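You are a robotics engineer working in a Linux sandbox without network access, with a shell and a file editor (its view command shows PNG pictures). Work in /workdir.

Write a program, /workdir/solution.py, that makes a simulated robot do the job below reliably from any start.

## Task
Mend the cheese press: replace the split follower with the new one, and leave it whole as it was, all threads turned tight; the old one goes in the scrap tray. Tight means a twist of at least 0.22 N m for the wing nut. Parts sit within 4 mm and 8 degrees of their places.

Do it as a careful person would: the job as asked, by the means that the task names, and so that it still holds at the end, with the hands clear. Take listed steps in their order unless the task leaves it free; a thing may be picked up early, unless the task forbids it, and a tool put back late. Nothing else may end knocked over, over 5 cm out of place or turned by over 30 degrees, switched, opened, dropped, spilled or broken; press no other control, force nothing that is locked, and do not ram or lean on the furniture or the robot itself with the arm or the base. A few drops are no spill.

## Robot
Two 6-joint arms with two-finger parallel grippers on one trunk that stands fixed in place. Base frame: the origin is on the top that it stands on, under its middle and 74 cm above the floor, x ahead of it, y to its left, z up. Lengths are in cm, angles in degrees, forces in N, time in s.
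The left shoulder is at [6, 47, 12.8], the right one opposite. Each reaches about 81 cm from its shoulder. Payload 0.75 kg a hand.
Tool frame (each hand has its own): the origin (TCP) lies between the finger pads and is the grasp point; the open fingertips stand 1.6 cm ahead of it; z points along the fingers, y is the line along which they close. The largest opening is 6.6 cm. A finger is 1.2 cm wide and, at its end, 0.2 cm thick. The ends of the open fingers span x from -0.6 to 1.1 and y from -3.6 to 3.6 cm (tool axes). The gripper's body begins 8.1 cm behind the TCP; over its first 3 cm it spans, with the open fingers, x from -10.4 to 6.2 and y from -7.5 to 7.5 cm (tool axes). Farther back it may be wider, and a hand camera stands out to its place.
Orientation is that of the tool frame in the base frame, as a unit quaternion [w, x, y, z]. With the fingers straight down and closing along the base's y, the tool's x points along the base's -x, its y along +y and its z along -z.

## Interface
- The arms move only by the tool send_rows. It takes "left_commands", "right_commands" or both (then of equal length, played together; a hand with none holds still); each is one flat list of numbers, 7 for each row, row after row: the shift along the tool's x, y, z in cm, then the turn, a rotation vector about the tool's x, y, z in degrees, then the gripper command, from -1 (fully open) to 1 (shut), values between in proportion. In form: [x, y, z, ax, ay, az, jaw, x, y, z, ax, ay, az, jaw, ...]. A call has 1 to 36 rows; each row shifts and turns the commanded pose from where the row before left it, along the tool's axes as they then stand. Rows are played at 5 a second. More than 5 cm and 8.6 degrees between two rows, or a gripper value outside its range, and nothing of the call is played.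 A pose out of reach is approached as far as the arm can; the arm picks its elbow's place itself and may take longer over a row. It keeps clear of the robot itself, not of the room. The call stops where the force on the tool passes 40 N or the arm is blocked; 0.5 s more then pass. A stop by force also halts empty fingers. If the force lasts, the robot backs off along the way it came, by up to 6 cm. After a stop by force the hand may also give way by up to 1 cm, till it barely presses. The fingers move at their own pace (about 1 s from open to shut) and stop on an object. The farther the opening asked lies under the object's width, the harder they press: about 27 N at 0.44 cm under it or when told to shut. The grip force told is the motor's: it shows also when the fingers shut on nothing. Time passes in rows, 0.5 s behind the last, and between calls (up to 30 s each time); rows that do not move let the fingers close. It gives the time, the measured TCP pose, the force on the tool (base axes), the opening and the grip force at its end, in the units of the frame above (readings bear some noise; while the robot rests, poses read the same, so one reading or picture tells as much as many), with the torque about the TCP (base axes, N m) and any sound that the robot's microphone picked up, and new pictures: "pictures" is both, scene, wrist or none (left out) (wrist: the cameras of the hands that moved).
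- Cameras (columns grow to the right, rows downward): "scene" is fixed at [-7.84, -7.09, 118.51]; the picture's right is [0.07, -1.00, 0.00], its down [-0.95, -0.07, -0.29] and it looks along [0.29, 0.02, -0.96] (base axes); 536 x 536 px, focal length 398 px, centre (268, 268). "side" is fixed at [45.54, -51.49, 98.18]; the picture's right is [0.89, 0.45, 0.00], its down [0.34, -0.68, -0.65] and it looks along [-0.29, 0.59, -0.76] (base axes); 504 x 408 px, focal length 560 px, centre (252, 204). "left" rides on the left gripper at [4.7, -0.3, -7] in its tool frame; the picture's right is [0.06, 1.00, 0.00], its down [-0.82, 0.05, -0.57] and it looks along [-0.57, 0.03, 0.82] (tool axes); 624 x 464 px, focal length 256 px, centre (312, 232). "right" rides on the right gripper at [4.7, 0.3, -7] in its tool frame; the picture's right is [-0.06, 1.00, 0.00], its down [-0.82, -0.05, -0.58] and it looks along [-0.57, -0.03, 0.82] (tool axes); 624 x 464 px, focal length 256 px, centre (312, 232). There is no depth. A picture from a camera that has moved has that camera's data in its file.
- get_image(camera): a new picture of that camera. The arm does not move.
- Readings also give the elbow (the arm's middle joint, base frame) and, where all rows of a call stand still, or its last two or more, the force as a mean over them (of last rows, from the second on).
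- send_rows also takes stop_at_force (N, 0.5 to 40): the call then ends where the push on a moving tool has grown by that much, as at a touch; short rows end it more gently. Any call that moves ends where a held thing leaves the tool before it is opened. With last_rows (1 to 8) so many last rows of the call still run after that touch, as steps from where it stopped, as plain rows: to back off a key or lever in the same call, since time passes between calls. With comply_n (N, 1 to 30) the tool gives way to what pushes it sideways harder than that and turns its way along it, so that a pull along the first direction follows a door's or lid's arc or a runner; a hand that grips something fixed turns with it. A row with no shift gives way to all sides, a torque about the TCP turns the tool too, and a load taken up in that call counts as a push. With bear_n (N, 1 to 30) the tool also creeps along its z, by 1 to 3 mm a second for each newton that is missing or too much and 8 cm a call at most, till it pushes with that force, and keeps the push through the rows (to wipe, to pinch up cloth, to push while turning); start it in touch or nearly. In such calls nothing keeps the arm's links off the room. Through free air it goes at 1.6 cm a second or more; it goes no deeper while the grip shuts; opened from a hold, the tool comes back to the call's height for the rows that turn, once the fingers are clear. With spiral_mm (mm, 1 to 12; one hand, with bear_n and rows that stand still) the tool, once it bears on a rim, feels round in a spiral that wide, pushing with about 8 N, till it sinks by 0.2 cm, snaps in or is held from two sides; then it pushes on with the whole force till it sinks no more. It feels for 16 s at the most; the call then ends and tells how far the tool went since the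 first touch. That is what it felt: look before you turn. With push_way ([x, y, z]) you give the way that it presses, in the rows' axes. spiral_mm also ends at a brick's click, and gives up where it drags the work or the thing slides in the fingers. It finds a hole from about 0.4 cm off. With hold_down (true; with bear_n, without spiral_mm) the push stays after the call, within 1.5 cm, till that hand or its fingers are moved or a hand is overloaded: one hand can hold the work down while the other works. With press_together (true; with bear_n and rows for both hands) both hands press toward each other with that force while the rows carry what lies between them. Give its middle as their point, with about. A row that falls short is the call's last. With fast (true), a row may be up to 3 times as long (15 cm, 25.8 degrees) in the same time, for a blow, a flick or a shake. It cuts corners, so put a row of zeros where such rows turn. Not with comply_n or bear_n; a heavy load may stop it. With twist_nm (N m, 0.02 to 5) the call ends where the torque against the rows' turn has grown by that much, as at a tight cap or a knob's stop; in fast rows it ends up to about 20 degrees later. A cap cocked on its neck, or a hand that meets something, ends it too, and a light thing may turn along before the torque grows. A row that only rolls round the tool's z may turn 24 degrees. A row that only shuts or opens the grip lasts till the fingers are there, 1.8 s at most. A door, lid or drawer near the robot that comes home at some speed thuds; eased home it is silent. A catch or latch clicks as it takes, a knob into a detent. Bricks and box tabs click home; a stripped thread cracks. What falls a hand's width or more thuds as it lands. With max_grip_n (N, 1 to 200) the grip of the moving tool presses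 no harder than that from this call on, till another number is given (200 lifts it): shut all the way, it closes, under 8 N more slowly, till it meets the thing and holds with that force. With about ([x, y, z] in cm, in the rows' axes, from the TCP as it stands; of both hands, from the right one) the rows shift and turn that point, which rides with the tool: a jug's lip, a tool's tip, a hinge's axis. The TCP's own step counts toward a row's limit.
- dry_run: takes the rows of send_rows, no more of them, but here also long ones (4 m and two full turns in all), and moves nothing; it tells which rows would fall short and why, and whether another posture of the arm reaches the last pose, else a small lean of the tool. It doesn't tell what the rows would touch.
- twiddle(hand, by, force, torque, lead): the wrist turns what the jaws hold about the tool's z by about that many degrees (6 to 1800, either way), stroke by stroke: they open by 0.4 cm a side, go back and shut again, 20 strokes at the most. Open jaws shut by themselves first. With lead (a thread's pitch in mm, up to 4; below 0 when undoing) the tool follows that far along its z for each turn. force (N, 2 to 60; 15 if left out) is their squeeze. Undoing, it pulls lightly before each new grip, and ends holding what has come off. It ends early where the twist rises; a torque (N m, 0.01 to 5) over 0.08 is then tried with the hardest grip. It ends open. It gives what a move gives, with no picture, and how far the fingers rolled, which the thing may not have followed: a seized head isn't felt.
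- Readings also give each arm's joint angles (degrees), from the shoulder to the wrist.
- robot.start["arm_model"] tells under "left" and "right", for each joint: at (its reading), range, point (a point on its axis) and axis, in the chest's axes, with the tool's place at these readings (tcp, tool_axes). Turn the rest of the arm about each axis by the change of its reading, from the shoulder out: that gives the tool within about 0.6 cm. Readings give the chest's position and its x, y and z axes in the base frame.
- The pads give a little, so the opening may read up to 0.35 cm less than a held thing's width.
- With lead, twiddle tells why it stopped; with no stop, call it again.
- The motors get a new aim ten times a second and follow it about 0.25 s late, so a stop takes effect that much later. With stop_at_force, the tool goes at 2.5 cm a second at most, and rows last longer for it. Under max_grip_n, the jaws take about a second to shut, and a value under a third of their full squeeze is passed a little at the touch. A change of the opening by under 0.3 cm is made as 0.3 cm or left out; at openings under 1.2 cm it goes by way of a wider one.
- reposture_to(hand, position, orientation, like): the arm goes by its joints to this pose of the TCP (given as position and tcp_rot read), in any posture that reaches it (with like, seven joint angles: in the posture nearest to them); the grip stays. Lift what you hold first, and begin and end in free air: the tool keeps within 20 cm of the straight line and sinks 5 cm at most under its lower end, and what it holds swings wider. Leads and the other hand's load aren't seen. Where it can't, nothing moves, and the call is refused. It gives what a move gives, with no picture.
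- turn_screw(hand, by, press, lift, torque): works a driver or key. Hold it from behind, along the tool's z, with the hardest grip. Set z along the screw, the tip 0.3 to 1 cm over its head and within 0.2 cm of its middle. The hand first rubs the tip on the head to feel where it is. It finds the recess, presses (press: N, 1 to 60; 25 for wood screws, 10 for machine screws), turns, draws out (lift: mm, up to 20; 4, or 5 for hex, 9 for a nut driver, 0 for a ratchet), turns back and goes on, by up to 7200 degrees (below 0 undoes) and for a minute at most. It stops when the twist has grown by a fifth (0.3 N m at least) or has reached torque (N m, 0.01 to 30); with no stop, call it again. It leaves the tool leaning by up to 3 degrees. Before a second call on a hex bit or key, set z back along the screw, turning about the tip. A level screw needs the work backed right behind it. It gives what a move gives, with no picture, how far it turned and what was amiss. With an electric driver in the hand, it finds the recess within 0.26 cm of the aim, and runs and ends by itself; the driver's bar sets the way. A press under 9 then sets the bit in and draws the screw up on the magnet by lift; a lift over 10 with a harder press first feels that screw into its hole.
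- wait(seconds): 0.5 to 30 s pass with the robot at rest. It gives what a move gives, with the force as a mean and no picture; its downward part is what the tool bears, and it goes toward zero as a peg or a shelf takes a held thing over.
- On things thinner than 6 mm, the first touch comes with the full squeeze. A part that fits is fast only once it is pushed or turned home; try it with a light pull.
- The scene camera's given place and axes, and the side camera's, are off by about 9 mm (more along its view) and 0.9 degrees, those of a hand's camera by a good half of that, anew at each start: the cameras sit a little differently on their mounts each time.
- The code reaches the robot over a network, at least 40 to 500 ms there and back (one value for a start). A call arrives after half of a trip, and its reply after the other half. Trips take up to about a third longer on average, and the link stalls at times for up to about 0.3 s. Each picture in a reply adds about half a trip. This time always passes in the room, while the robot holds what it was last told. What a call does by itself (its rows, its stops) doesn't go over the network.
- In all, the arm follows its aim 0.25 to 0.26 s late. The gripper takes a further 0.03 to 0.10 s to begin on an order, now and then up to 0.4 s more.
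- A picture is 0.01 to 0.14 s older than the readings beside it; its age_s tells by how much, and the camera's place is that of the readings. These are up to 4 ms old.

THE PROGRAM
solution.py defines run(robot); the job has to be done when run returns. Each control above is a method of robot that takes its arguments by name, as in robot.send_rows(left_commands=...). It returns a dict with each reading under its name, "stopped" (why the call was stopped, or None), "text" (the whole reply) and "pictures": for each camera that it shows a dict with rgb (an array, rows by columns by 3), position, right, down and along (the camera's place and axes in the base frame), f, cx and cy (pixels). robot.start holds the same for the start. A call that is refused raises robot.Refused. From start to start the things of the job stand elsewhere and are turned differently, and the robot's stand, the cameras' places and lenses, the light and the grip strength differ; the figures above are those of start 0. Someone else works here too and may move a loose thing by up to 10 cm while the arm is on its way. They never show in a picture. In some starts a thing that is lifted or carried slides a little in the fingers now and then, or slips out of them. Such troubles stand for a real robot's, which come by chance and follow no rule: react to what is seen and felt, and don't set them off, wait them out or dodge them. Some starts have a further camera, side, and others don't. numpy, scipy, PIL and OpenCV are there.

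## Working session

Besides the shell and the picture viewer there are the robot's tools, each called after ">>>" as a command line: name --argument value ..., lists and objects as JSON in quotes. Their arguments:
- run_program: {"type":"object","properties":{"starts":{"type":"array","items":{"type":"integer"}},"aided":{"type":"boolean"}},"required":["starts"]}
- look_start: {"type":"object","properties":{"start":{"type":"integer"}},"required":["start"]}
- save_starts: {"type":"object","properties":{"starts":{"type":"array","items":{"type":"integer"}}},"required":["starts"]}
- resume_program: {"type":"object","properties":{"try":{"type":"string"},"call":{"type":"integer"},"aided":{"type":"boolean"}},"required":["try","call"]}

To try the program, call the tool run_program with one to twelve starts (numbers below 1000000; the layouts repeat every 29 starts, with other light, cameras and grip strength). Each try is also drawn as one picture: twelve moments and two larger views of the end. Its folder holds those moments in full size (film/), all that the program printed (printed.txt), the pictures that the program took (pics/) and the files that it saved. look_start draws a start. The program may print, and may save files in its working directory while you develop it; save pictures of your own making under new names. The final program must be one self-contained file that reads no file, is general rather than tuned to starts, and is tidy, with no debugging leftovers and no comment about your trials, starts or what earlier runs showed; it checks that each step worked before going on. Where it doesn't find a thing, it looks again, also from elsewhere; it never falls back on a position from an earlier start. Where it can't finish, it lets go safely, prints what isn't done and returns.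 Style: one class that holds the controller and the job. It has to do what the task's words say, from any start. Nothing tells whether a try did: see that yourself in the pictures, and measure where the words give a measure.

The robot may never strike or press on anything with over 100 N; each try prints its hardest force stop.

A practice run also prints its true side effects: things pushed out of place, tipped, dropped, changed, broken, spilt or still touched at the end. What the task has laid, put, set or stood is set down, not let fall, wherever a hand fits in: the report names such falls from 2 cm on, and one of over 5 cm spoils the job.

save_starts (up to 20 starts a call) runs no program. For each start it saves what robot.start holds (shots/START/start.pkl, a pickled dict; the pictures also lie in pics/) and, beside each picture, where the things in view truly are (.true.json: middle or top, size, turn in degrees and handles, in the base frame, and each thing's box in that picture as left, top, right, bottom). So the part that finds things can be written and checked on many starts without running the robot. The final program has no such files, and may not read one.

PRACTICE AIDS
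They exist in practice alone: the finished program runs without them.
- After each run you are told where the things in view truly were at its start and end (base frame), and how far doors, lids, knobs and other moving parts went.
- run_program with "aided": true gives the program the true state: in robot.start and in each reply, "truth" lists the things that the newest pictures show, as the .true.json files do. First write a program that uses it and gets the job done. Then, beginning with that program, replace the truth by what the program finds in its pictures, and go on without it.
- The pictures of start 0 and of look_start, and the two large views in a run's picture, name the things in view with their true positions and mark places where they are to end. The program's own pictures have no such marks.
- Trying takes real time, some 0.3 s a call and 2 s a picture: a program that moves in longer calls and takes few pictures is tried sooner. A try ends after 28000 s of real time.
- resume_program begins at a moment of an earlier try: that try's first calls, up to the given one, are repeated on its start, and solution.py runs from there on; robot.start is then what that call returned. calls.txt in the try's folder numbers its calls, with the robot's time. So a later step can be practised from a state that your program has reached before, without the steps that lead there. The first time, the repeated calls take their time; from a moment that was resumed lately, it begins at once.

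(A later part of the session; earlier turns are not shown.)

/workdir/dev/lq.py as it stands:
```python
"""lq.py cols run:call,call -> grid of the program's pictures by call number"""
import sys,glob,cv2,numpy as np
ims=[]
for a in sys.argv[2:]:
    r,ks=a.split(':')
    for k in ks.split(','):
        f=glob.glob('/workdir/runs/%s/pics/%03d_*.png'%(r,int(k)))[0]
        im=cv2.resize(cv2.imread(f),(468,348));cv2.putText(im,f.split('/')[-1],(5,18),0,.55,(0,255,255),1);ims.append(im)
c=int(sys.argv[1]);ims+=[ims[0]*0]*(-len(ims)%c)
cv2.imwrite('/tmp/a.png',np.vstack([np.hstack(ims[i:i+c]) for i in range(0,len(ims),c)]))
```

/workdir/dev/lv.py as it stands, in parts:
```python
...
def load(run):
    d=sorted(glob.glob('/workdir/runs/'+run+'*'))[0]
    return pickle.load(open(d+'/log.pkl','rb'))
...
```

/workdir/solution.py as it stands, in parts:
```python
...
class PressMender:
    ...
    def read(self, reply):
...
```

>>> run_program --starts '[2049,2050,2051,2052,2053,2054,2055,2056,2057,2058,2059,2060]' --aided false

```text
start 2049: the program ran to its end; ended at 1307 s after 651 calls; force stops 0; side effects: none; picture: runs/045_start2049/film.png
truly, at the start (base frame, cm): press base middle [9.9, 21.2, 9.3], turned 127.0 degrees; whey pan middle [9.9, 21.2, 3.8], turned 127.0 degrees; cheese mould middle [9.9, 21.2, 7.4], turned 127.0 degrees; new follower middle [23.7, -4.3, 1.6], turned -56.0 degrees; pusher block middle [9.9, 21.2, 12.7], turned 127.0 degrees; press bar middle [9.9, 21.2, 16.1], turned 127.0 degrees; wing nut middle [15.9, 13.2, 18.2], turned 127.0 degrees; wing nut middle [4.0, 29.2, 18.2], turned 127.0 degrees; split follower middle [9.9, 21.2, 10.5], turned 127.0 degrees; scrap top [4.0, -18.0, 0.4], turned 90.0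 degrees
truly, at the end (base frame, cm): press base middle [10.0, 21.4, 9.3], turned 127.0 degrees; whey pan middle [10.0, 21.3, 3.8], turned 127.0 degrees; cheese mould middle [10.0, 21.3, 7.4], turned 127.0 degrees; new follower middle [9.9, 21.3, 10.5], turned 3.0 degrees; pusher block middle [10.0, 21.4, 12.7], turned -175.0 degrees; press bar middle [9.9, 21.5, 16.1], turned 127.0 degrees; wing nut middle [16.0, 13.4, 18.2], turned -66.0 degrees; wing nut middle [3.9, 29.3, 18.2], turned -125.0 degrees; split follower middle [5.3, -18.5, 2.0], turned -179.0 degrees; scrap top [4.0, -18.0, 0.4], turned 90.0 degrees
Setback: the block slipped out of the fingers.
Setback: the block isn't seen where it should be.
The press is mended.

start 2050: the program ran to its end; ended at 1164 s after 615 calls; force stops 0; side effects: none; picture: runs/045_start2050/film.png
truly, at the start (base frame, cm): press base middle [15.8, 20.2, 9.3], turned 108.0 degrees; whey pan middle [15.8, 20.2, 3.8], turned 108.0 degrees; cheese mould middle [15.8, 20.2, 7.4], turned 108.0 degrees; new follower middle [20.1, -14.4, 1.6], turned -85.0 degrees; pusher block middle [15.8, 20.2, 12.7], turned 108.0 degrees; press bar middle [15.8, 20.2, 16.1], turned 108.0 degrees; wing nut middle [18.9, 10.7, 18.2], turned 108.0 degrees; wing nut middle [12.6, 29.7, 18.2], turned 108.0 degrees; split follower middle [15.8, 20.2, 10.5], turned 108.0 degrees; scrap top [4.0, -18.0, 0.4], turned 90.0 degrees
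truly, at the end (base frame, cm): press base middle [15.8, 20.2, 9.3], turned 109.0 degrees; whey pan middle [15.8, 20.2, 3.8], turned 109.0 degrees; cheese mould middle [15.7, 20.2, 7.4], turned 109.0 degrees; new follower middle [15.9, 20.2, 10.5], turned -159.0 degrees; pusher block middle [15.8, 20.2, 12.7], turned 105.0 degrees; press bar middle [15.7, 20.2, 16.1], turned 109.0 degrees; wing nut middle [19.0, 10.8, 18.2], turned -73.0 degrees; wing nut middle [12.5, 29.7, 18.2], turned -114.0 degrees; split follower middle [4.0, -18.2, 2.0], turned 121.0 degrees; scrap top [4.0, -18.0, 0.4], turned 90.0 degrees
Setback: the new follower isn't seen where it should be.
The press is mended.

start 2051: the program ran to its end; ended at 1055 s after 587 calls; force stops 0; side effects: none; picture: runs/045_start2051/film.png
truly, at the start (base frame, cm): press base middle [6.8, 21.6, 9.3], turned 154.0 degrees; whey pan middle [6.8, 21.6, 3.8], turned 154.0 degrees; cheese mould middle [6.8, 21.6, 7.4], turned 154.0 degrees; new follower middle [22.1, -7.8, 1.6], turned -91.0 degrees; pusher block middle [6.8, 21.6, 12.7], turned 154.0 degrees; press bar middle [6.8, 21.6, 16.1], turned 154.0 degrees; wing nut middle [15.7, 17.2, 18.2], turned 154.0 degrees; wing nut middle [-2.2, 26.0, 18.2], turned 154.0 degrees; split follower middle [6.8, 21.6, 10.5], turned 154.0 degrees; scrap top [4.0, -18.0, 0.4], turned 90.0 degrees
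truly, at the end (base frame, cm): press base middle [6.7, 21.6, 9.3], turned 154.0 degrees; whey pan middle [6.7, 21.6, 3.8], turned 154.0 degrees; cheese mould middle [6.7, 21.6, 7.4], turned 154.0 degrees; new follower middle [6.7, 21.5, 10.5], turned -76.0 degrees; pusher block middle [6.6, 21.6, 12.7], turned 133.0 degrees; press bar middle [6.8, 21.5, 16.1], turned 154.0 degrees; wing nut middle [15.7, 17.3, 18.2], turned -76.0 degrees; wing nut middle [-2.3, 26.0, 18.2], turned -61.0 degrees; split follower middle [3.9, -18.1, 2.0], turned -169.0 degrees; scrap top [4.0, -18.0, 0.4], turned 90.0 degrees
The press is mended.

start 2052: the program ran to its end; ended at 981 s after 567 calls; force stops 0; side effects: none; picture: runs/045_start2052/film.png
truly, at the start (base frame, cm): press base middle [10.9, 26.2, 9.3], turned 32.0 degrees; whey pan middle [10.9, 26.2, 3.8], turned 32.0 degrees; cheese mould middle [10.9, 26.2, 7.4], turned 32.0 degrees; new follower middle [20.2, 4.0, 1.6], turned 87.0 degrees; pusher block middle [10.9, 26.2, 12.7], turned 32.0 degrees; press bar middle [10.9, 26.2, 16.1], turned 32.0 degrees; wing nut middle [2.5, 20.8, 18.2], turned 32.0 degrees; wing nut middle [19.4, 31.5, 18.2], turned 32.0 degrees; split follower middle [10.9, 26.2, 10.5], turned 32.0 degrees; scrap top [4.0, -18.0, 0.4], turned 90.0 degrees
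truly, at the end (base frame, cm): press base middle [11.0, 26.3, 9.3], turned 32.0 degrees; whey pan middle [11.0, 26.3, 3.8], turned 32.0 degrees; cheese mould middle [11.0, 26.3, 7.4], turned 32.0 degrees; new follower middle [11.0, 26.2, 10.5], turned 42.0 degrees; pusher block middle [11.0, 26.3, 12.7], turned 134.0 degrees; press bar middle [11.0, 26.2, 16.1], turned 32.0 degrees; wing nut middle [2.5, 20.9, 18.2], turned 36.0 degrees; wing nut middle [19.4, 31.7, 18.2], turned 133.0 degrees; split follower middle [3.9, -18.2, 2.0], turned 89.0 degrees; scrap top [4.0, -18.0, 0.4], turned 90.0 degrees
The press is mended.

start 2053: the program ran to its end; ended at 1128 s after 582 calls; force stops 0; side effects: none; picture: runs/045_start2053/film.png
truly, at the start (base frame, cm): press base middle [6.3, 21.6, 9.3], turned 60.0 degrees; whey pan middle [6.3, 21.6, 3.8], turned 60.0 degrees; cheese mould middle [6.3, 21.6, 7.4], turned 60.0 degrees; new follower middle [17.1, -1.8, 1.6], turned 155.0 degrees; pusher block middle [6.3, 21.6, 12.7], turned 60.0 degrees; press bar middle [6.3, 21.6, 16.1], turned 60.0 degrees; wing nut middle [1.3, 13.0, 18.2], turned 60.0 degrees; wing nut middle [11.4, 30.3, 18.2], turned 60.0 degrees; split follower middle [6.3, 21.6, 10.5], turned 60.0 degrees; scrap top [4.0, -18.0, 0.4], turned 90.0 degrees
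truly, at the end (base frame, cm): press base middle [6.4, 21.7, 9.3], turned 60.0 degrees; whey pan middle [6.4, 21.7, 3.8], turned 60.0 degrees; cheese mould middle [6.4, 21.7, 7.4], turned 60.0 degrees; new follower middle [6.4, 21.7, 10.5], turned 110.0 degrees; pusher block middle [6.4, 21.8, 12.7], turned 60.0 degrees; press bar middle [6.4, 21.8, 16.1], turned 60.0 degrees; wing nut middle [1.4, 13.1, 18.2], turned 179.0 degrees; wing nut middle [11.4, 30.4, 18.2], turned 109.0 degrees; split follower middle [3.9, -18.9, 2.0], turned 121.0 degrees; scrap top [4.0, -18.0, 0.4], turned 90.0 degrees
The press is mended.

start 2054: the program ran to its end; ended at 1273 s after 604 calls; force stops 0; side effects: none; picture: runs/045_start2054/film.png
truly, at the start (base frame, cm): press base middle [14.8, 24.0, 9.3], turned 92.0 degrees; whey pan middle [14.8, 24.0, 3.8], turned 92.0 degrees; cheese mould middle [14.8, 24.0, 7.4], turned 92.0 degrees; new follower middle [24.7, -6.5, 1.6], turned -131.0 degrees; pusher block middle [14.8, 24.0, 12.7], turned 92.0 degrees; press bar middle [14.8, 24.0, 16.1], turned 92.0 degrees; wing nut middle [15.1, 14.0, 18.2], turned 92.0 degrees; wing nut middle [14.4, 34.0, 18.2], turned 92.0 degrees; split follower middle [14.8, 24.0, 10.5], turned 92.0 degrees; scrap top [4.0, -18.0, 0.4], turned 90.0 degrees
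truly, at the end (base frame, cm): press base middle [14.7, 24.1, 9.3], turned 92.0 degrees; whey pan middle [14.7, 24.1, 3.8], turned 92.0 degrees; cheese mould middle [14.7, 24.1, 7.4], turned 92.0 degrees; new follower middle [14.7, 24.0, 10.5], turned -146.0 degrees; pusher block middle [14.6, 24.1, 12.7], turned 105.0 degrees; press bar middle [14.7, 24.2, 16.1], turned 92.0 degrees; wing nut middle [15.1, 14.1, 18.2], turned -105.0 degrees; wing nut middle [14.3, 34.1, 18.2], turned -56.0 degrees; split follower middle [3.9, -18.0, 2.0], turned 152.0 degrees; scrap top [4.0, -18.0, 0.4], turned 90.0 degrees
The press is mended.

start 2055: the program ran to its end; ended at 1107 s after 642 calls; force stops 0; side effects: none; picture: runs/045_start2055/film.png
truly, at the start (base frame, cm): press base middle [20.3, 16.2, 9.3], turned 84.0 degrees; whey pan middle [20.3, 16.2, 3.8], turned 84.0 degrees; cheese mould middle [20.3, 16.2, 7.4], turned 84.0 degrees; new follower middle [21.9, -18.3, 1.6], turned -98.0 degrees; pusher block middle [20.3, 16.2, 12.7], turned 84.0 degrees; press bar middle [20.3, 16.2, 16.1], turned 84.0 degrees; wing nut middle [19.2, 6.2, 18.2], turned 84.0 degrees; wing nut middle [21.4, 26.1, 18.2], turned 84.0 degrees; split follower middle [20.3, 16.2, 10.5], turned 84.0 degrees; scrap top [4.0, -18.0, 0.4], turned 90.0 degrees
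truly, at the end (base frame, cm): press base middle [20.3, 16.2, 9.3], turned 84.0 degrees; whey pan middle [20.3, 16.2, 3.8], turned 84.0 degrees; cheese mould middle [20.3, 16.1, 7.4], turned 85.0 degrees; new follower middle [20.4, 16.1, 10.5], turned -78.0 degrees; pusher block middle [20.4, 16.1, 12.7], turned 41.0 degrees; press bar middle [20.3, 16.1, 16.1], turned 84.0 degrees; wing nut middle [19.2, 6.3, 18.2], turned -93.0 degrees; wing nut middle [21.4, 26.2, 18.2], turned 120.0 degrees; split follower middle [4.9, -18.3, 2.0], turned 15.0 degrees; scrap top [4.0, -18.0, 0.4], turned 90.0 degrees
The press is mended.

start 2056: the program ran to its end; ended at 1150 s after 577 calls; force stops 0; side effects: none; picture: runs/045_start2056/film.png
truly, at the start (base frame, cm): press base middle [19.3, -5.4, 9.3], turned -111.0 degrees; whey pan middle [19.3, -5.4, 3.8], turned -111.0 degrees; cheese mould middle [19.3, -5.4, 7.4], turned -111.0 degrees; new follower middle [2.4, 19.4, 1.6], turned 58.0 degrees; pusher block middle [19.3, -5.4, 12.7], turned -111.0 degrees; press bar middle [19.3, -5.4, 16.1], turned -111.0 degrees; wing nut middle [22.8, 4.0, 18.2], turned -111.0 degrees; wing nut middle [15.7, -14.7, 18.2], turned -111.0 degrees; split follower middle [19.3, -5.4, 10.5], turned -111.0 degrees; scrap top [21.0, 23.0, 0.4], turned -90.0 degrees; leaflet middle [49.0, 10.1, 13.3], turned -85.0 degrees; scrap tray middle [21.0, 23.0, 1.3], turned -90.0 degrees
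truly, at the end (base frame, cm): press base middle [19.3, -5.4, 9.3], turned -111.0 degrees; whey pan middle [19.3, -5.4, 3.8], turned -111.0 degrees; cheese mould middle [19.3, -5.3, 7.4], turned -111.0 degrees; new follower middle [19.3, -5.4, 10.5], turned 103.0 degrees; pusher block middle [19.3, -5.4, 12.7], turned -121.0 degrees; press bar middle [19.4, -5.5, 16.1], turned -111.0 degrees; wing nut middle [22.9, 3.9, 18.2], turned -37.0 degrees; wing nut middle [15.8, -14.7, 18.2], turned 13.0 degrees; split follower middle [21.1, 23.1, 2.0], turned -91.0 degrees; scrap top [21.0, 23.0, 0.4], turned -90.0 degrees; scrap tray middle [21.0, 23.0, 1.3], turned -90.0 degrees
The press is mended.

start 2057: the program ran to its end; ended at 1206 s after 597 calls; force stops 0; side effects: none; picture: runs/045_start2057/film.png
truly, at the start (base frame, cm): press base middle [16.5, 8.0, 9.3], turned 87.0 degrees; whey pan middle [16.5, 8.0, 3.8], turned 87.0 degrees; cheese mould middle [16.5, 8.0, 7.4], turned 87.0 degrees; new follower middle [24.8, -16.7, 1.6], turned -14.0 degrees; pusher block middle [16.5, 8.0, 12.7], turned 87.0 degrees; press bar middle [16.5, 8.0, 16.1], turned 87.0 degrees; wing nut middle [15.9, -2.0, 18.2], turned 87.0 degrees; wing nut middle [17.1, 18.0, 18.2], turned 87.0 degrees; split follower middle [16.5, 8.0, 10.5], turned 87.0 degrees; scrap top [4.0, -18.0, 0.4], turned 90.0 degrees; scrap tray middle [4.0, -18.0, 1.3], turned 90.0 degrees
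truly, at the end (base frame, cm): press base middle [16.5, 8.0, 9.3], turned 87.0 degrees; whey pan middle [16.5, 8.0, 3.8], turned 87.0 degrees; cheese mould middle [16.5, 8.0, 7.4], turned 87.0 degrees; new follower middle [16.5, 8.0, 10.5], turned -10.0 degrees; pusher block middle [16.5, 8.0, 12.7], turned 94.0 degrees; press bar middle [16.5, 7.9, 16.1], turned 87.0 degrees; wing nut middle [16.0, -2.0, 18.2], turned 177.0 degrees; wing nut middle [17.1, 18.0, 18.2], turned -67.0 degrees; split follower middle [4.0, -18.2, 2.0], turned 137.0 degrees; scrap top [4.0, -18.0, 0.4], turned 90.0 degrees
Setback: the block slipped out of the fingers.
Setback: the new follower isn't seen where it should be.
The press is mended.

start 2058: the program ran to its end; ended at 1260 s after 598 calls; force stops 0; side effects: none; picture: runs/045_start2058/film.png
truly, at the start (base frame, cm): press base middle [18.1, 16.3, 9.3], turned 75.0 degrees; whey pan middle [18.1, 16.3, 3.8], turned 75.0 degrees; cheese mould middle [18.1, 16.3, 7.4], turned 75.0 degrees; new follower middle [29.9, -14.4, 1.6], turned 17.0 degrees; pusher block middle [18.1, 16.3, 12.7], turned 75.0 degrees; press bar middle [18.1, 16.3, 16.1], turned 75.0 degrees; wing nut middle [15.6, 6.6, 18.2], turned 75.0 degrees; wing nut middle [20.7, 25.9, 18.2], turned 75.0 degrees; split follower middle [18.1, 16.3, 10.5], turned 75.0 degrees; scrap top [9.0, -23.0, 0.4], turned 90.0 degrees
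truly, at the end (base frame, cm): press base middle [18.0, 16.3, 9.3], turned 75.0 degrees; whey pan middle [18.0, 16.3, 3.8], turned 75.0 degrees; cheese mould middle [18.0, 16.3, 7.4], turned 76.0 degrees; new follower middle [18.0, 16.3, 10.5], turned -69.0 degrees; pusher block middle [18.1, 16.2, 12.7], turned 101.0 degrees; press bar middle [18.0, 16.3, 16.1], turned 75.0 degrees; wing nut middle [15.5, 6.7, 18.2], turned -107.0 degrees; wing nut middle [20.5, 26.0, 18.2], turned 122.0 degrees; split follower middle [9.3, -23.7, 2.0], turned 150.0 degrees; scrap top [9.0, -23.0, 0.4], turned 90.0 degrees; scrap tray middle [9.0, -23.0, 1.3], turned 90.0 degrees
The press is mended.

start 2059: the program ran to its end; ended at 1728 s after 488 calls; force stops 0; side effects: cp split was dropped, not set down; picture: runs/045_start2059/film.png
truly, at the start (base frame, cm): press base middle [10.6, 21.1, 9.3], turned 28.0 degrees; whey pan middle [10.6, 21.1, 3.8], turned 28.0 degrees; cheese mould middle [10.6, 21.1, 7.4], turned 28.0 degrees; new follower middle [25.0, -5.3, 1.6], turned -116.0 degrees; pusher block middle [10.6, 21.1, 12.7], turned 28.0 degrees; press bar middle [10.6, 21.1, 16.1], turned 28.0 degrees; wing nut middle [1.8, 16.3, 18.2], turned 28.0 degrees; wing nut middle [19.4, 25.8, 18.2], turned 28.0 degrees; split follower middle [10.6, 21.1, 10.5], turned 28.0 degrees; scrap top [4.0, -18.0, 0.4], turned 90.0 degrees
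truly, at the end (base frame, cm): press base middle [10.6, 21.1, 9.3], turned 29.0 degrees; whey pan middle [10.6, 21.1, 3.8], turned 29.0 degrees; cheese mould middle [10.6, 21.1, 7.4], turned 29.0 degrees; new follower middle [25.0, -5.3, 1.6], turned -116.0 degrees; pusher block middle [23.7, 55.6, 2.5], turned 108.0 degrees; press bar middle [25.7, 37.9, 0.9], turned 105.0 degrees; wing nut middle [27.5, 13.7, 1.2], turned 134.0 degrees; wing nut middle [23.5, 9.8, 1.2], turned 119.0 degrees; split follower middle [15.3, 5.7, 1.6], turned 5.0 degrees; scrap top [4.0, -18.0, 0.4], turned 90.0 degrees
Setback: the split follower slipped out of the fingers.
Setback: the split follower isn't seen where it should be.
Setback: the split follower isn't seen where it should be.
Setback: the split follower isn't seen where it should be.
Setback: the split follower isn't seen where it should be.
Setback: the split follower isn't seen where it should be.
Setback: the split follower isn't seen where it should be.
Setback: the split follower isn't seen where it should be.
Setback: the split follower isn't seen where it should be.
Stopped, as the split follower isn't seen where it should be. Not done: put the split follower in the scrap tray; fit the new follower; fit the block; fit the bar; fit the first nut; run the first nut down; fit the second nut; tighten the second nut; tighten the first nut; make sure that the second nut is still tight; look the press over.

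start 2060: the program ran to its end; ended at 1145 s after 635 calls; force stops 0; side effects: none; picture: runs/045_start2060/film.png
truly, at the start (base frame, cm): press base middle [19.6, 11.7, 9.3], turned 93.0 degrees; whey pan middle [19.6, 11.7, 3.8], turned 93.0 degrees; cheese mould middle [19.6, 11.7, 7.4], turned 93.0 degrees; new follower middle [21.8, -20.4, 1.6], turned 35.0 degrees; pusher block middle [19.6, 11.7, 12.7], turned 93.0 degrees; press bar middle [19.6, 11.7, 16.1], turned 93.0 degrees; wing nut middle [20.2, 1.7, 18.2], turned 93.0 degrees; wing nut middle [19.1, 21.6, 18.2], turned 93.0 degrees; split follower middle [19.6, 11.7, 10.5], turned 93.0 degrees; scrap top [4.0, -23.0, 0.4], turned 90.0 degrees
truly, at the end (base frame, cm): press base middle [19.6, 11.7, 9.3], turned 94.0 degrees; whey pan middle [19.6, 11.7, 3.8], turned 94.0 degrees; cheese mould middle [19.6, 11.7, 7.4], turned 94.0 degrees; new follower middle [19.6, 11.6, 10.5], turned -85.0 degrees; pusher block middle [19.5, 11.7, 12.7], turned 150.0 degrees; press bar middle [19.5, 11.7, 16.1], turned 94.0 degrees; wing nut middle [20.3, 1.7, 18.2], turned 120.0 degrees; wing nut middle [18.9, 21.7, 18.2], turned -69.0 degrees; split follower middle [4.0, -23.1, 2.0], turned 15.0 degrees; scrap top [4.0, -23.0, 0.4], turned 90.0 degrees
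The press is mended.
```

```bash
cd /workdir/dev; ls ../runs/045_start2059/pics | grep png | sed 's/.png//;s/_l.*/l/;s/_r.*/r/' | tr '\n' ' ' | cut -c280-1200; python3 - <<'E'
import cv2
im=cv2.imread('/workdir/runs/045_start2059/film.png');cv2.imwrite('/tmp/b.png',im[400:,:])
E
```

```text
286l 289l 294l 296l 299l 301l 303l 307l 311l 313l 316l 318l 320l 322l 325l 327l 329l 331l 334l 336l 338l 340l 345r 350l 354r 356r 359l 362l 364l 366l 368l 370l 375r 380l 383r 386r 389l 391l 393l 395l 398l 400l 404r 409l 413r 415r 418l 420l 422l 425l 427l 432r 439l 442r 444r 447l 449l 452l 454l 456l 458l 462r 464r 470l 473r 475r 478l 482r 484r 487l 489l 491l 493l 495l 498l 500l 502l 506r 511l 513l 516l 518l 520l 523r 526l 529r 532r 535l 537l 539l 541l 543l 548r 
```

View /tmp/b.png

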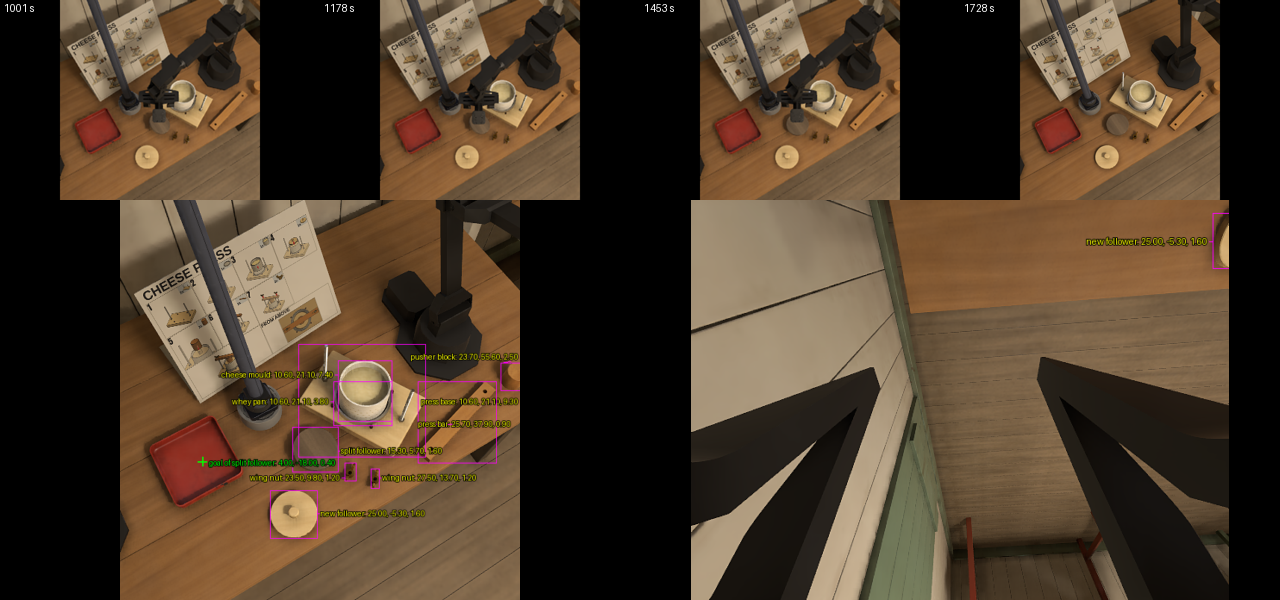

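```bash
cd /workdir/dev; python3 lq.py 4 045_start2059:286,289,294,296,299,301,334,336; python3 - <<'E'
import cv2
im=cv2.imread('/tmp/a.png');cv2.imwrite('/tmp/a.png',cv2.resize(im,None,fx=.8,fy=.8,interpolation=cv2.INTER_AREA))
E
```

```text
(no output)
```

View /tmp/a.png

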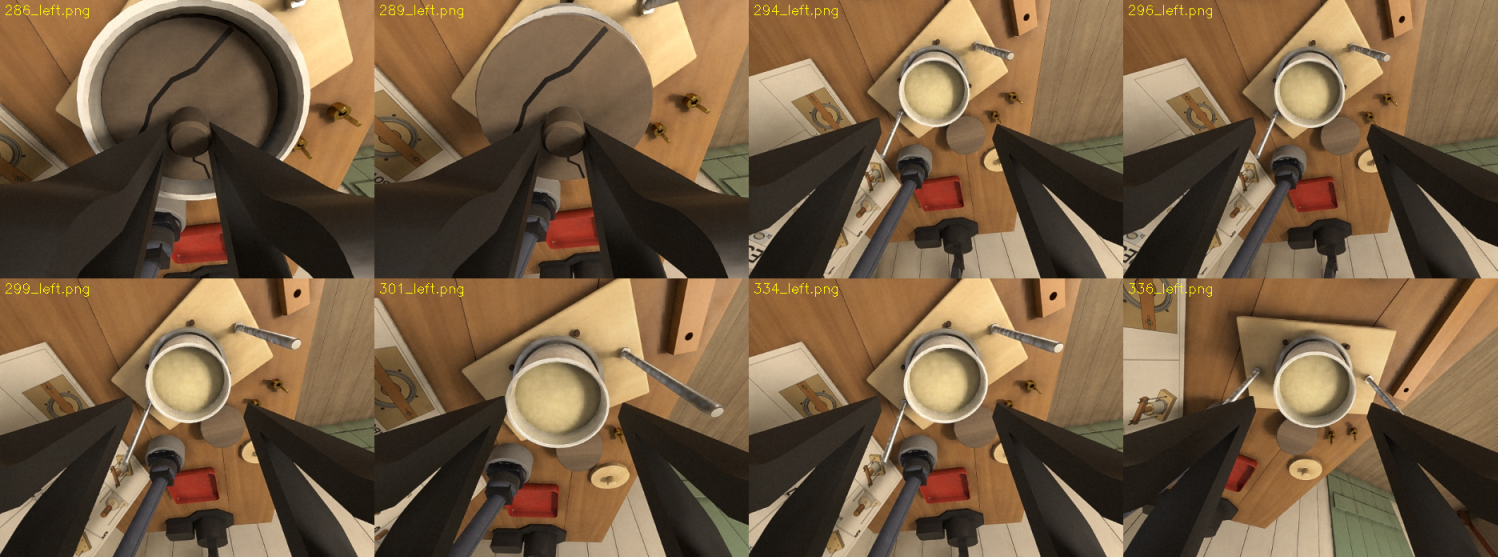

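```bash
cd /workdir/dev; export OMP_NUM_THREADS=1; cat > q9.py <<'E'
import glob,re,pickle
n=up=0
for d in sorted(glob.glob('/workdir/runs/0[234]*')):
    t=open(d+'/printed.txt').read();ms=re.findall(r'!!!! Setback (\d+) the (\w+ follower) slipped',t)
    if not ms or not glob.glob(d+'/log.pkl'): continue
    calls=pickle.load(open(d+'/log.pkl','rb'))[1]
    for k,name in ms:
        tl=[x['tilt'] for c in calls[int(k):int(k)+10] for x in c[2].get('truth') or [] if x['name']==name]
        if tl: n+=1;up+=tl[-1]>100
print('follower drops',n,'upside down',up)
E
python3 q9.py; cd ..; cmp solution.py dev/final_044.py && cmp solution.py runs/045_start2060/solution.py && echo "solution.py is the tried file"; grep -c "truth\|pickle\|open(" solution.py; grep -c "^class " solution.py; grep -l slipped runs/04[45]_*/printed.txt; grep -l "is mended" runs/04[45]_*/printed.txt | wc -l
```

```text
solution.py is the tried file
0
3
runs/044_start2038/printed.txt
runs/045_start2049/printed.txt
runs/045_start2057/printed.txt
runs/045_start2059/printed.txt
23Traceback (most recent call last):
  File "/workdir/dev/q9.py", line 4, in <module>
    t=open(d+'/printed.txt').read();ms=re.findall(r'!!!! Setback (\d+) the (\w+ follower) slipped',t)
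      ~~~~^^^^^^^^^^^^^^^^^^
FileNotFoundError: [Errno 2] No such file or directory: '/workdir/runs/022_start104/printed.txt'
```

```bash
cd /workdir && cmp solution.py dev/final_044.py && echo same && python3 -m py_compile solution.py && echo compiles && wc -l solution.py && grep -n -E "truth|open\(|pickle|\.load\(" solution.py | head
```

```text
same
compiles
1548 solution.py
```

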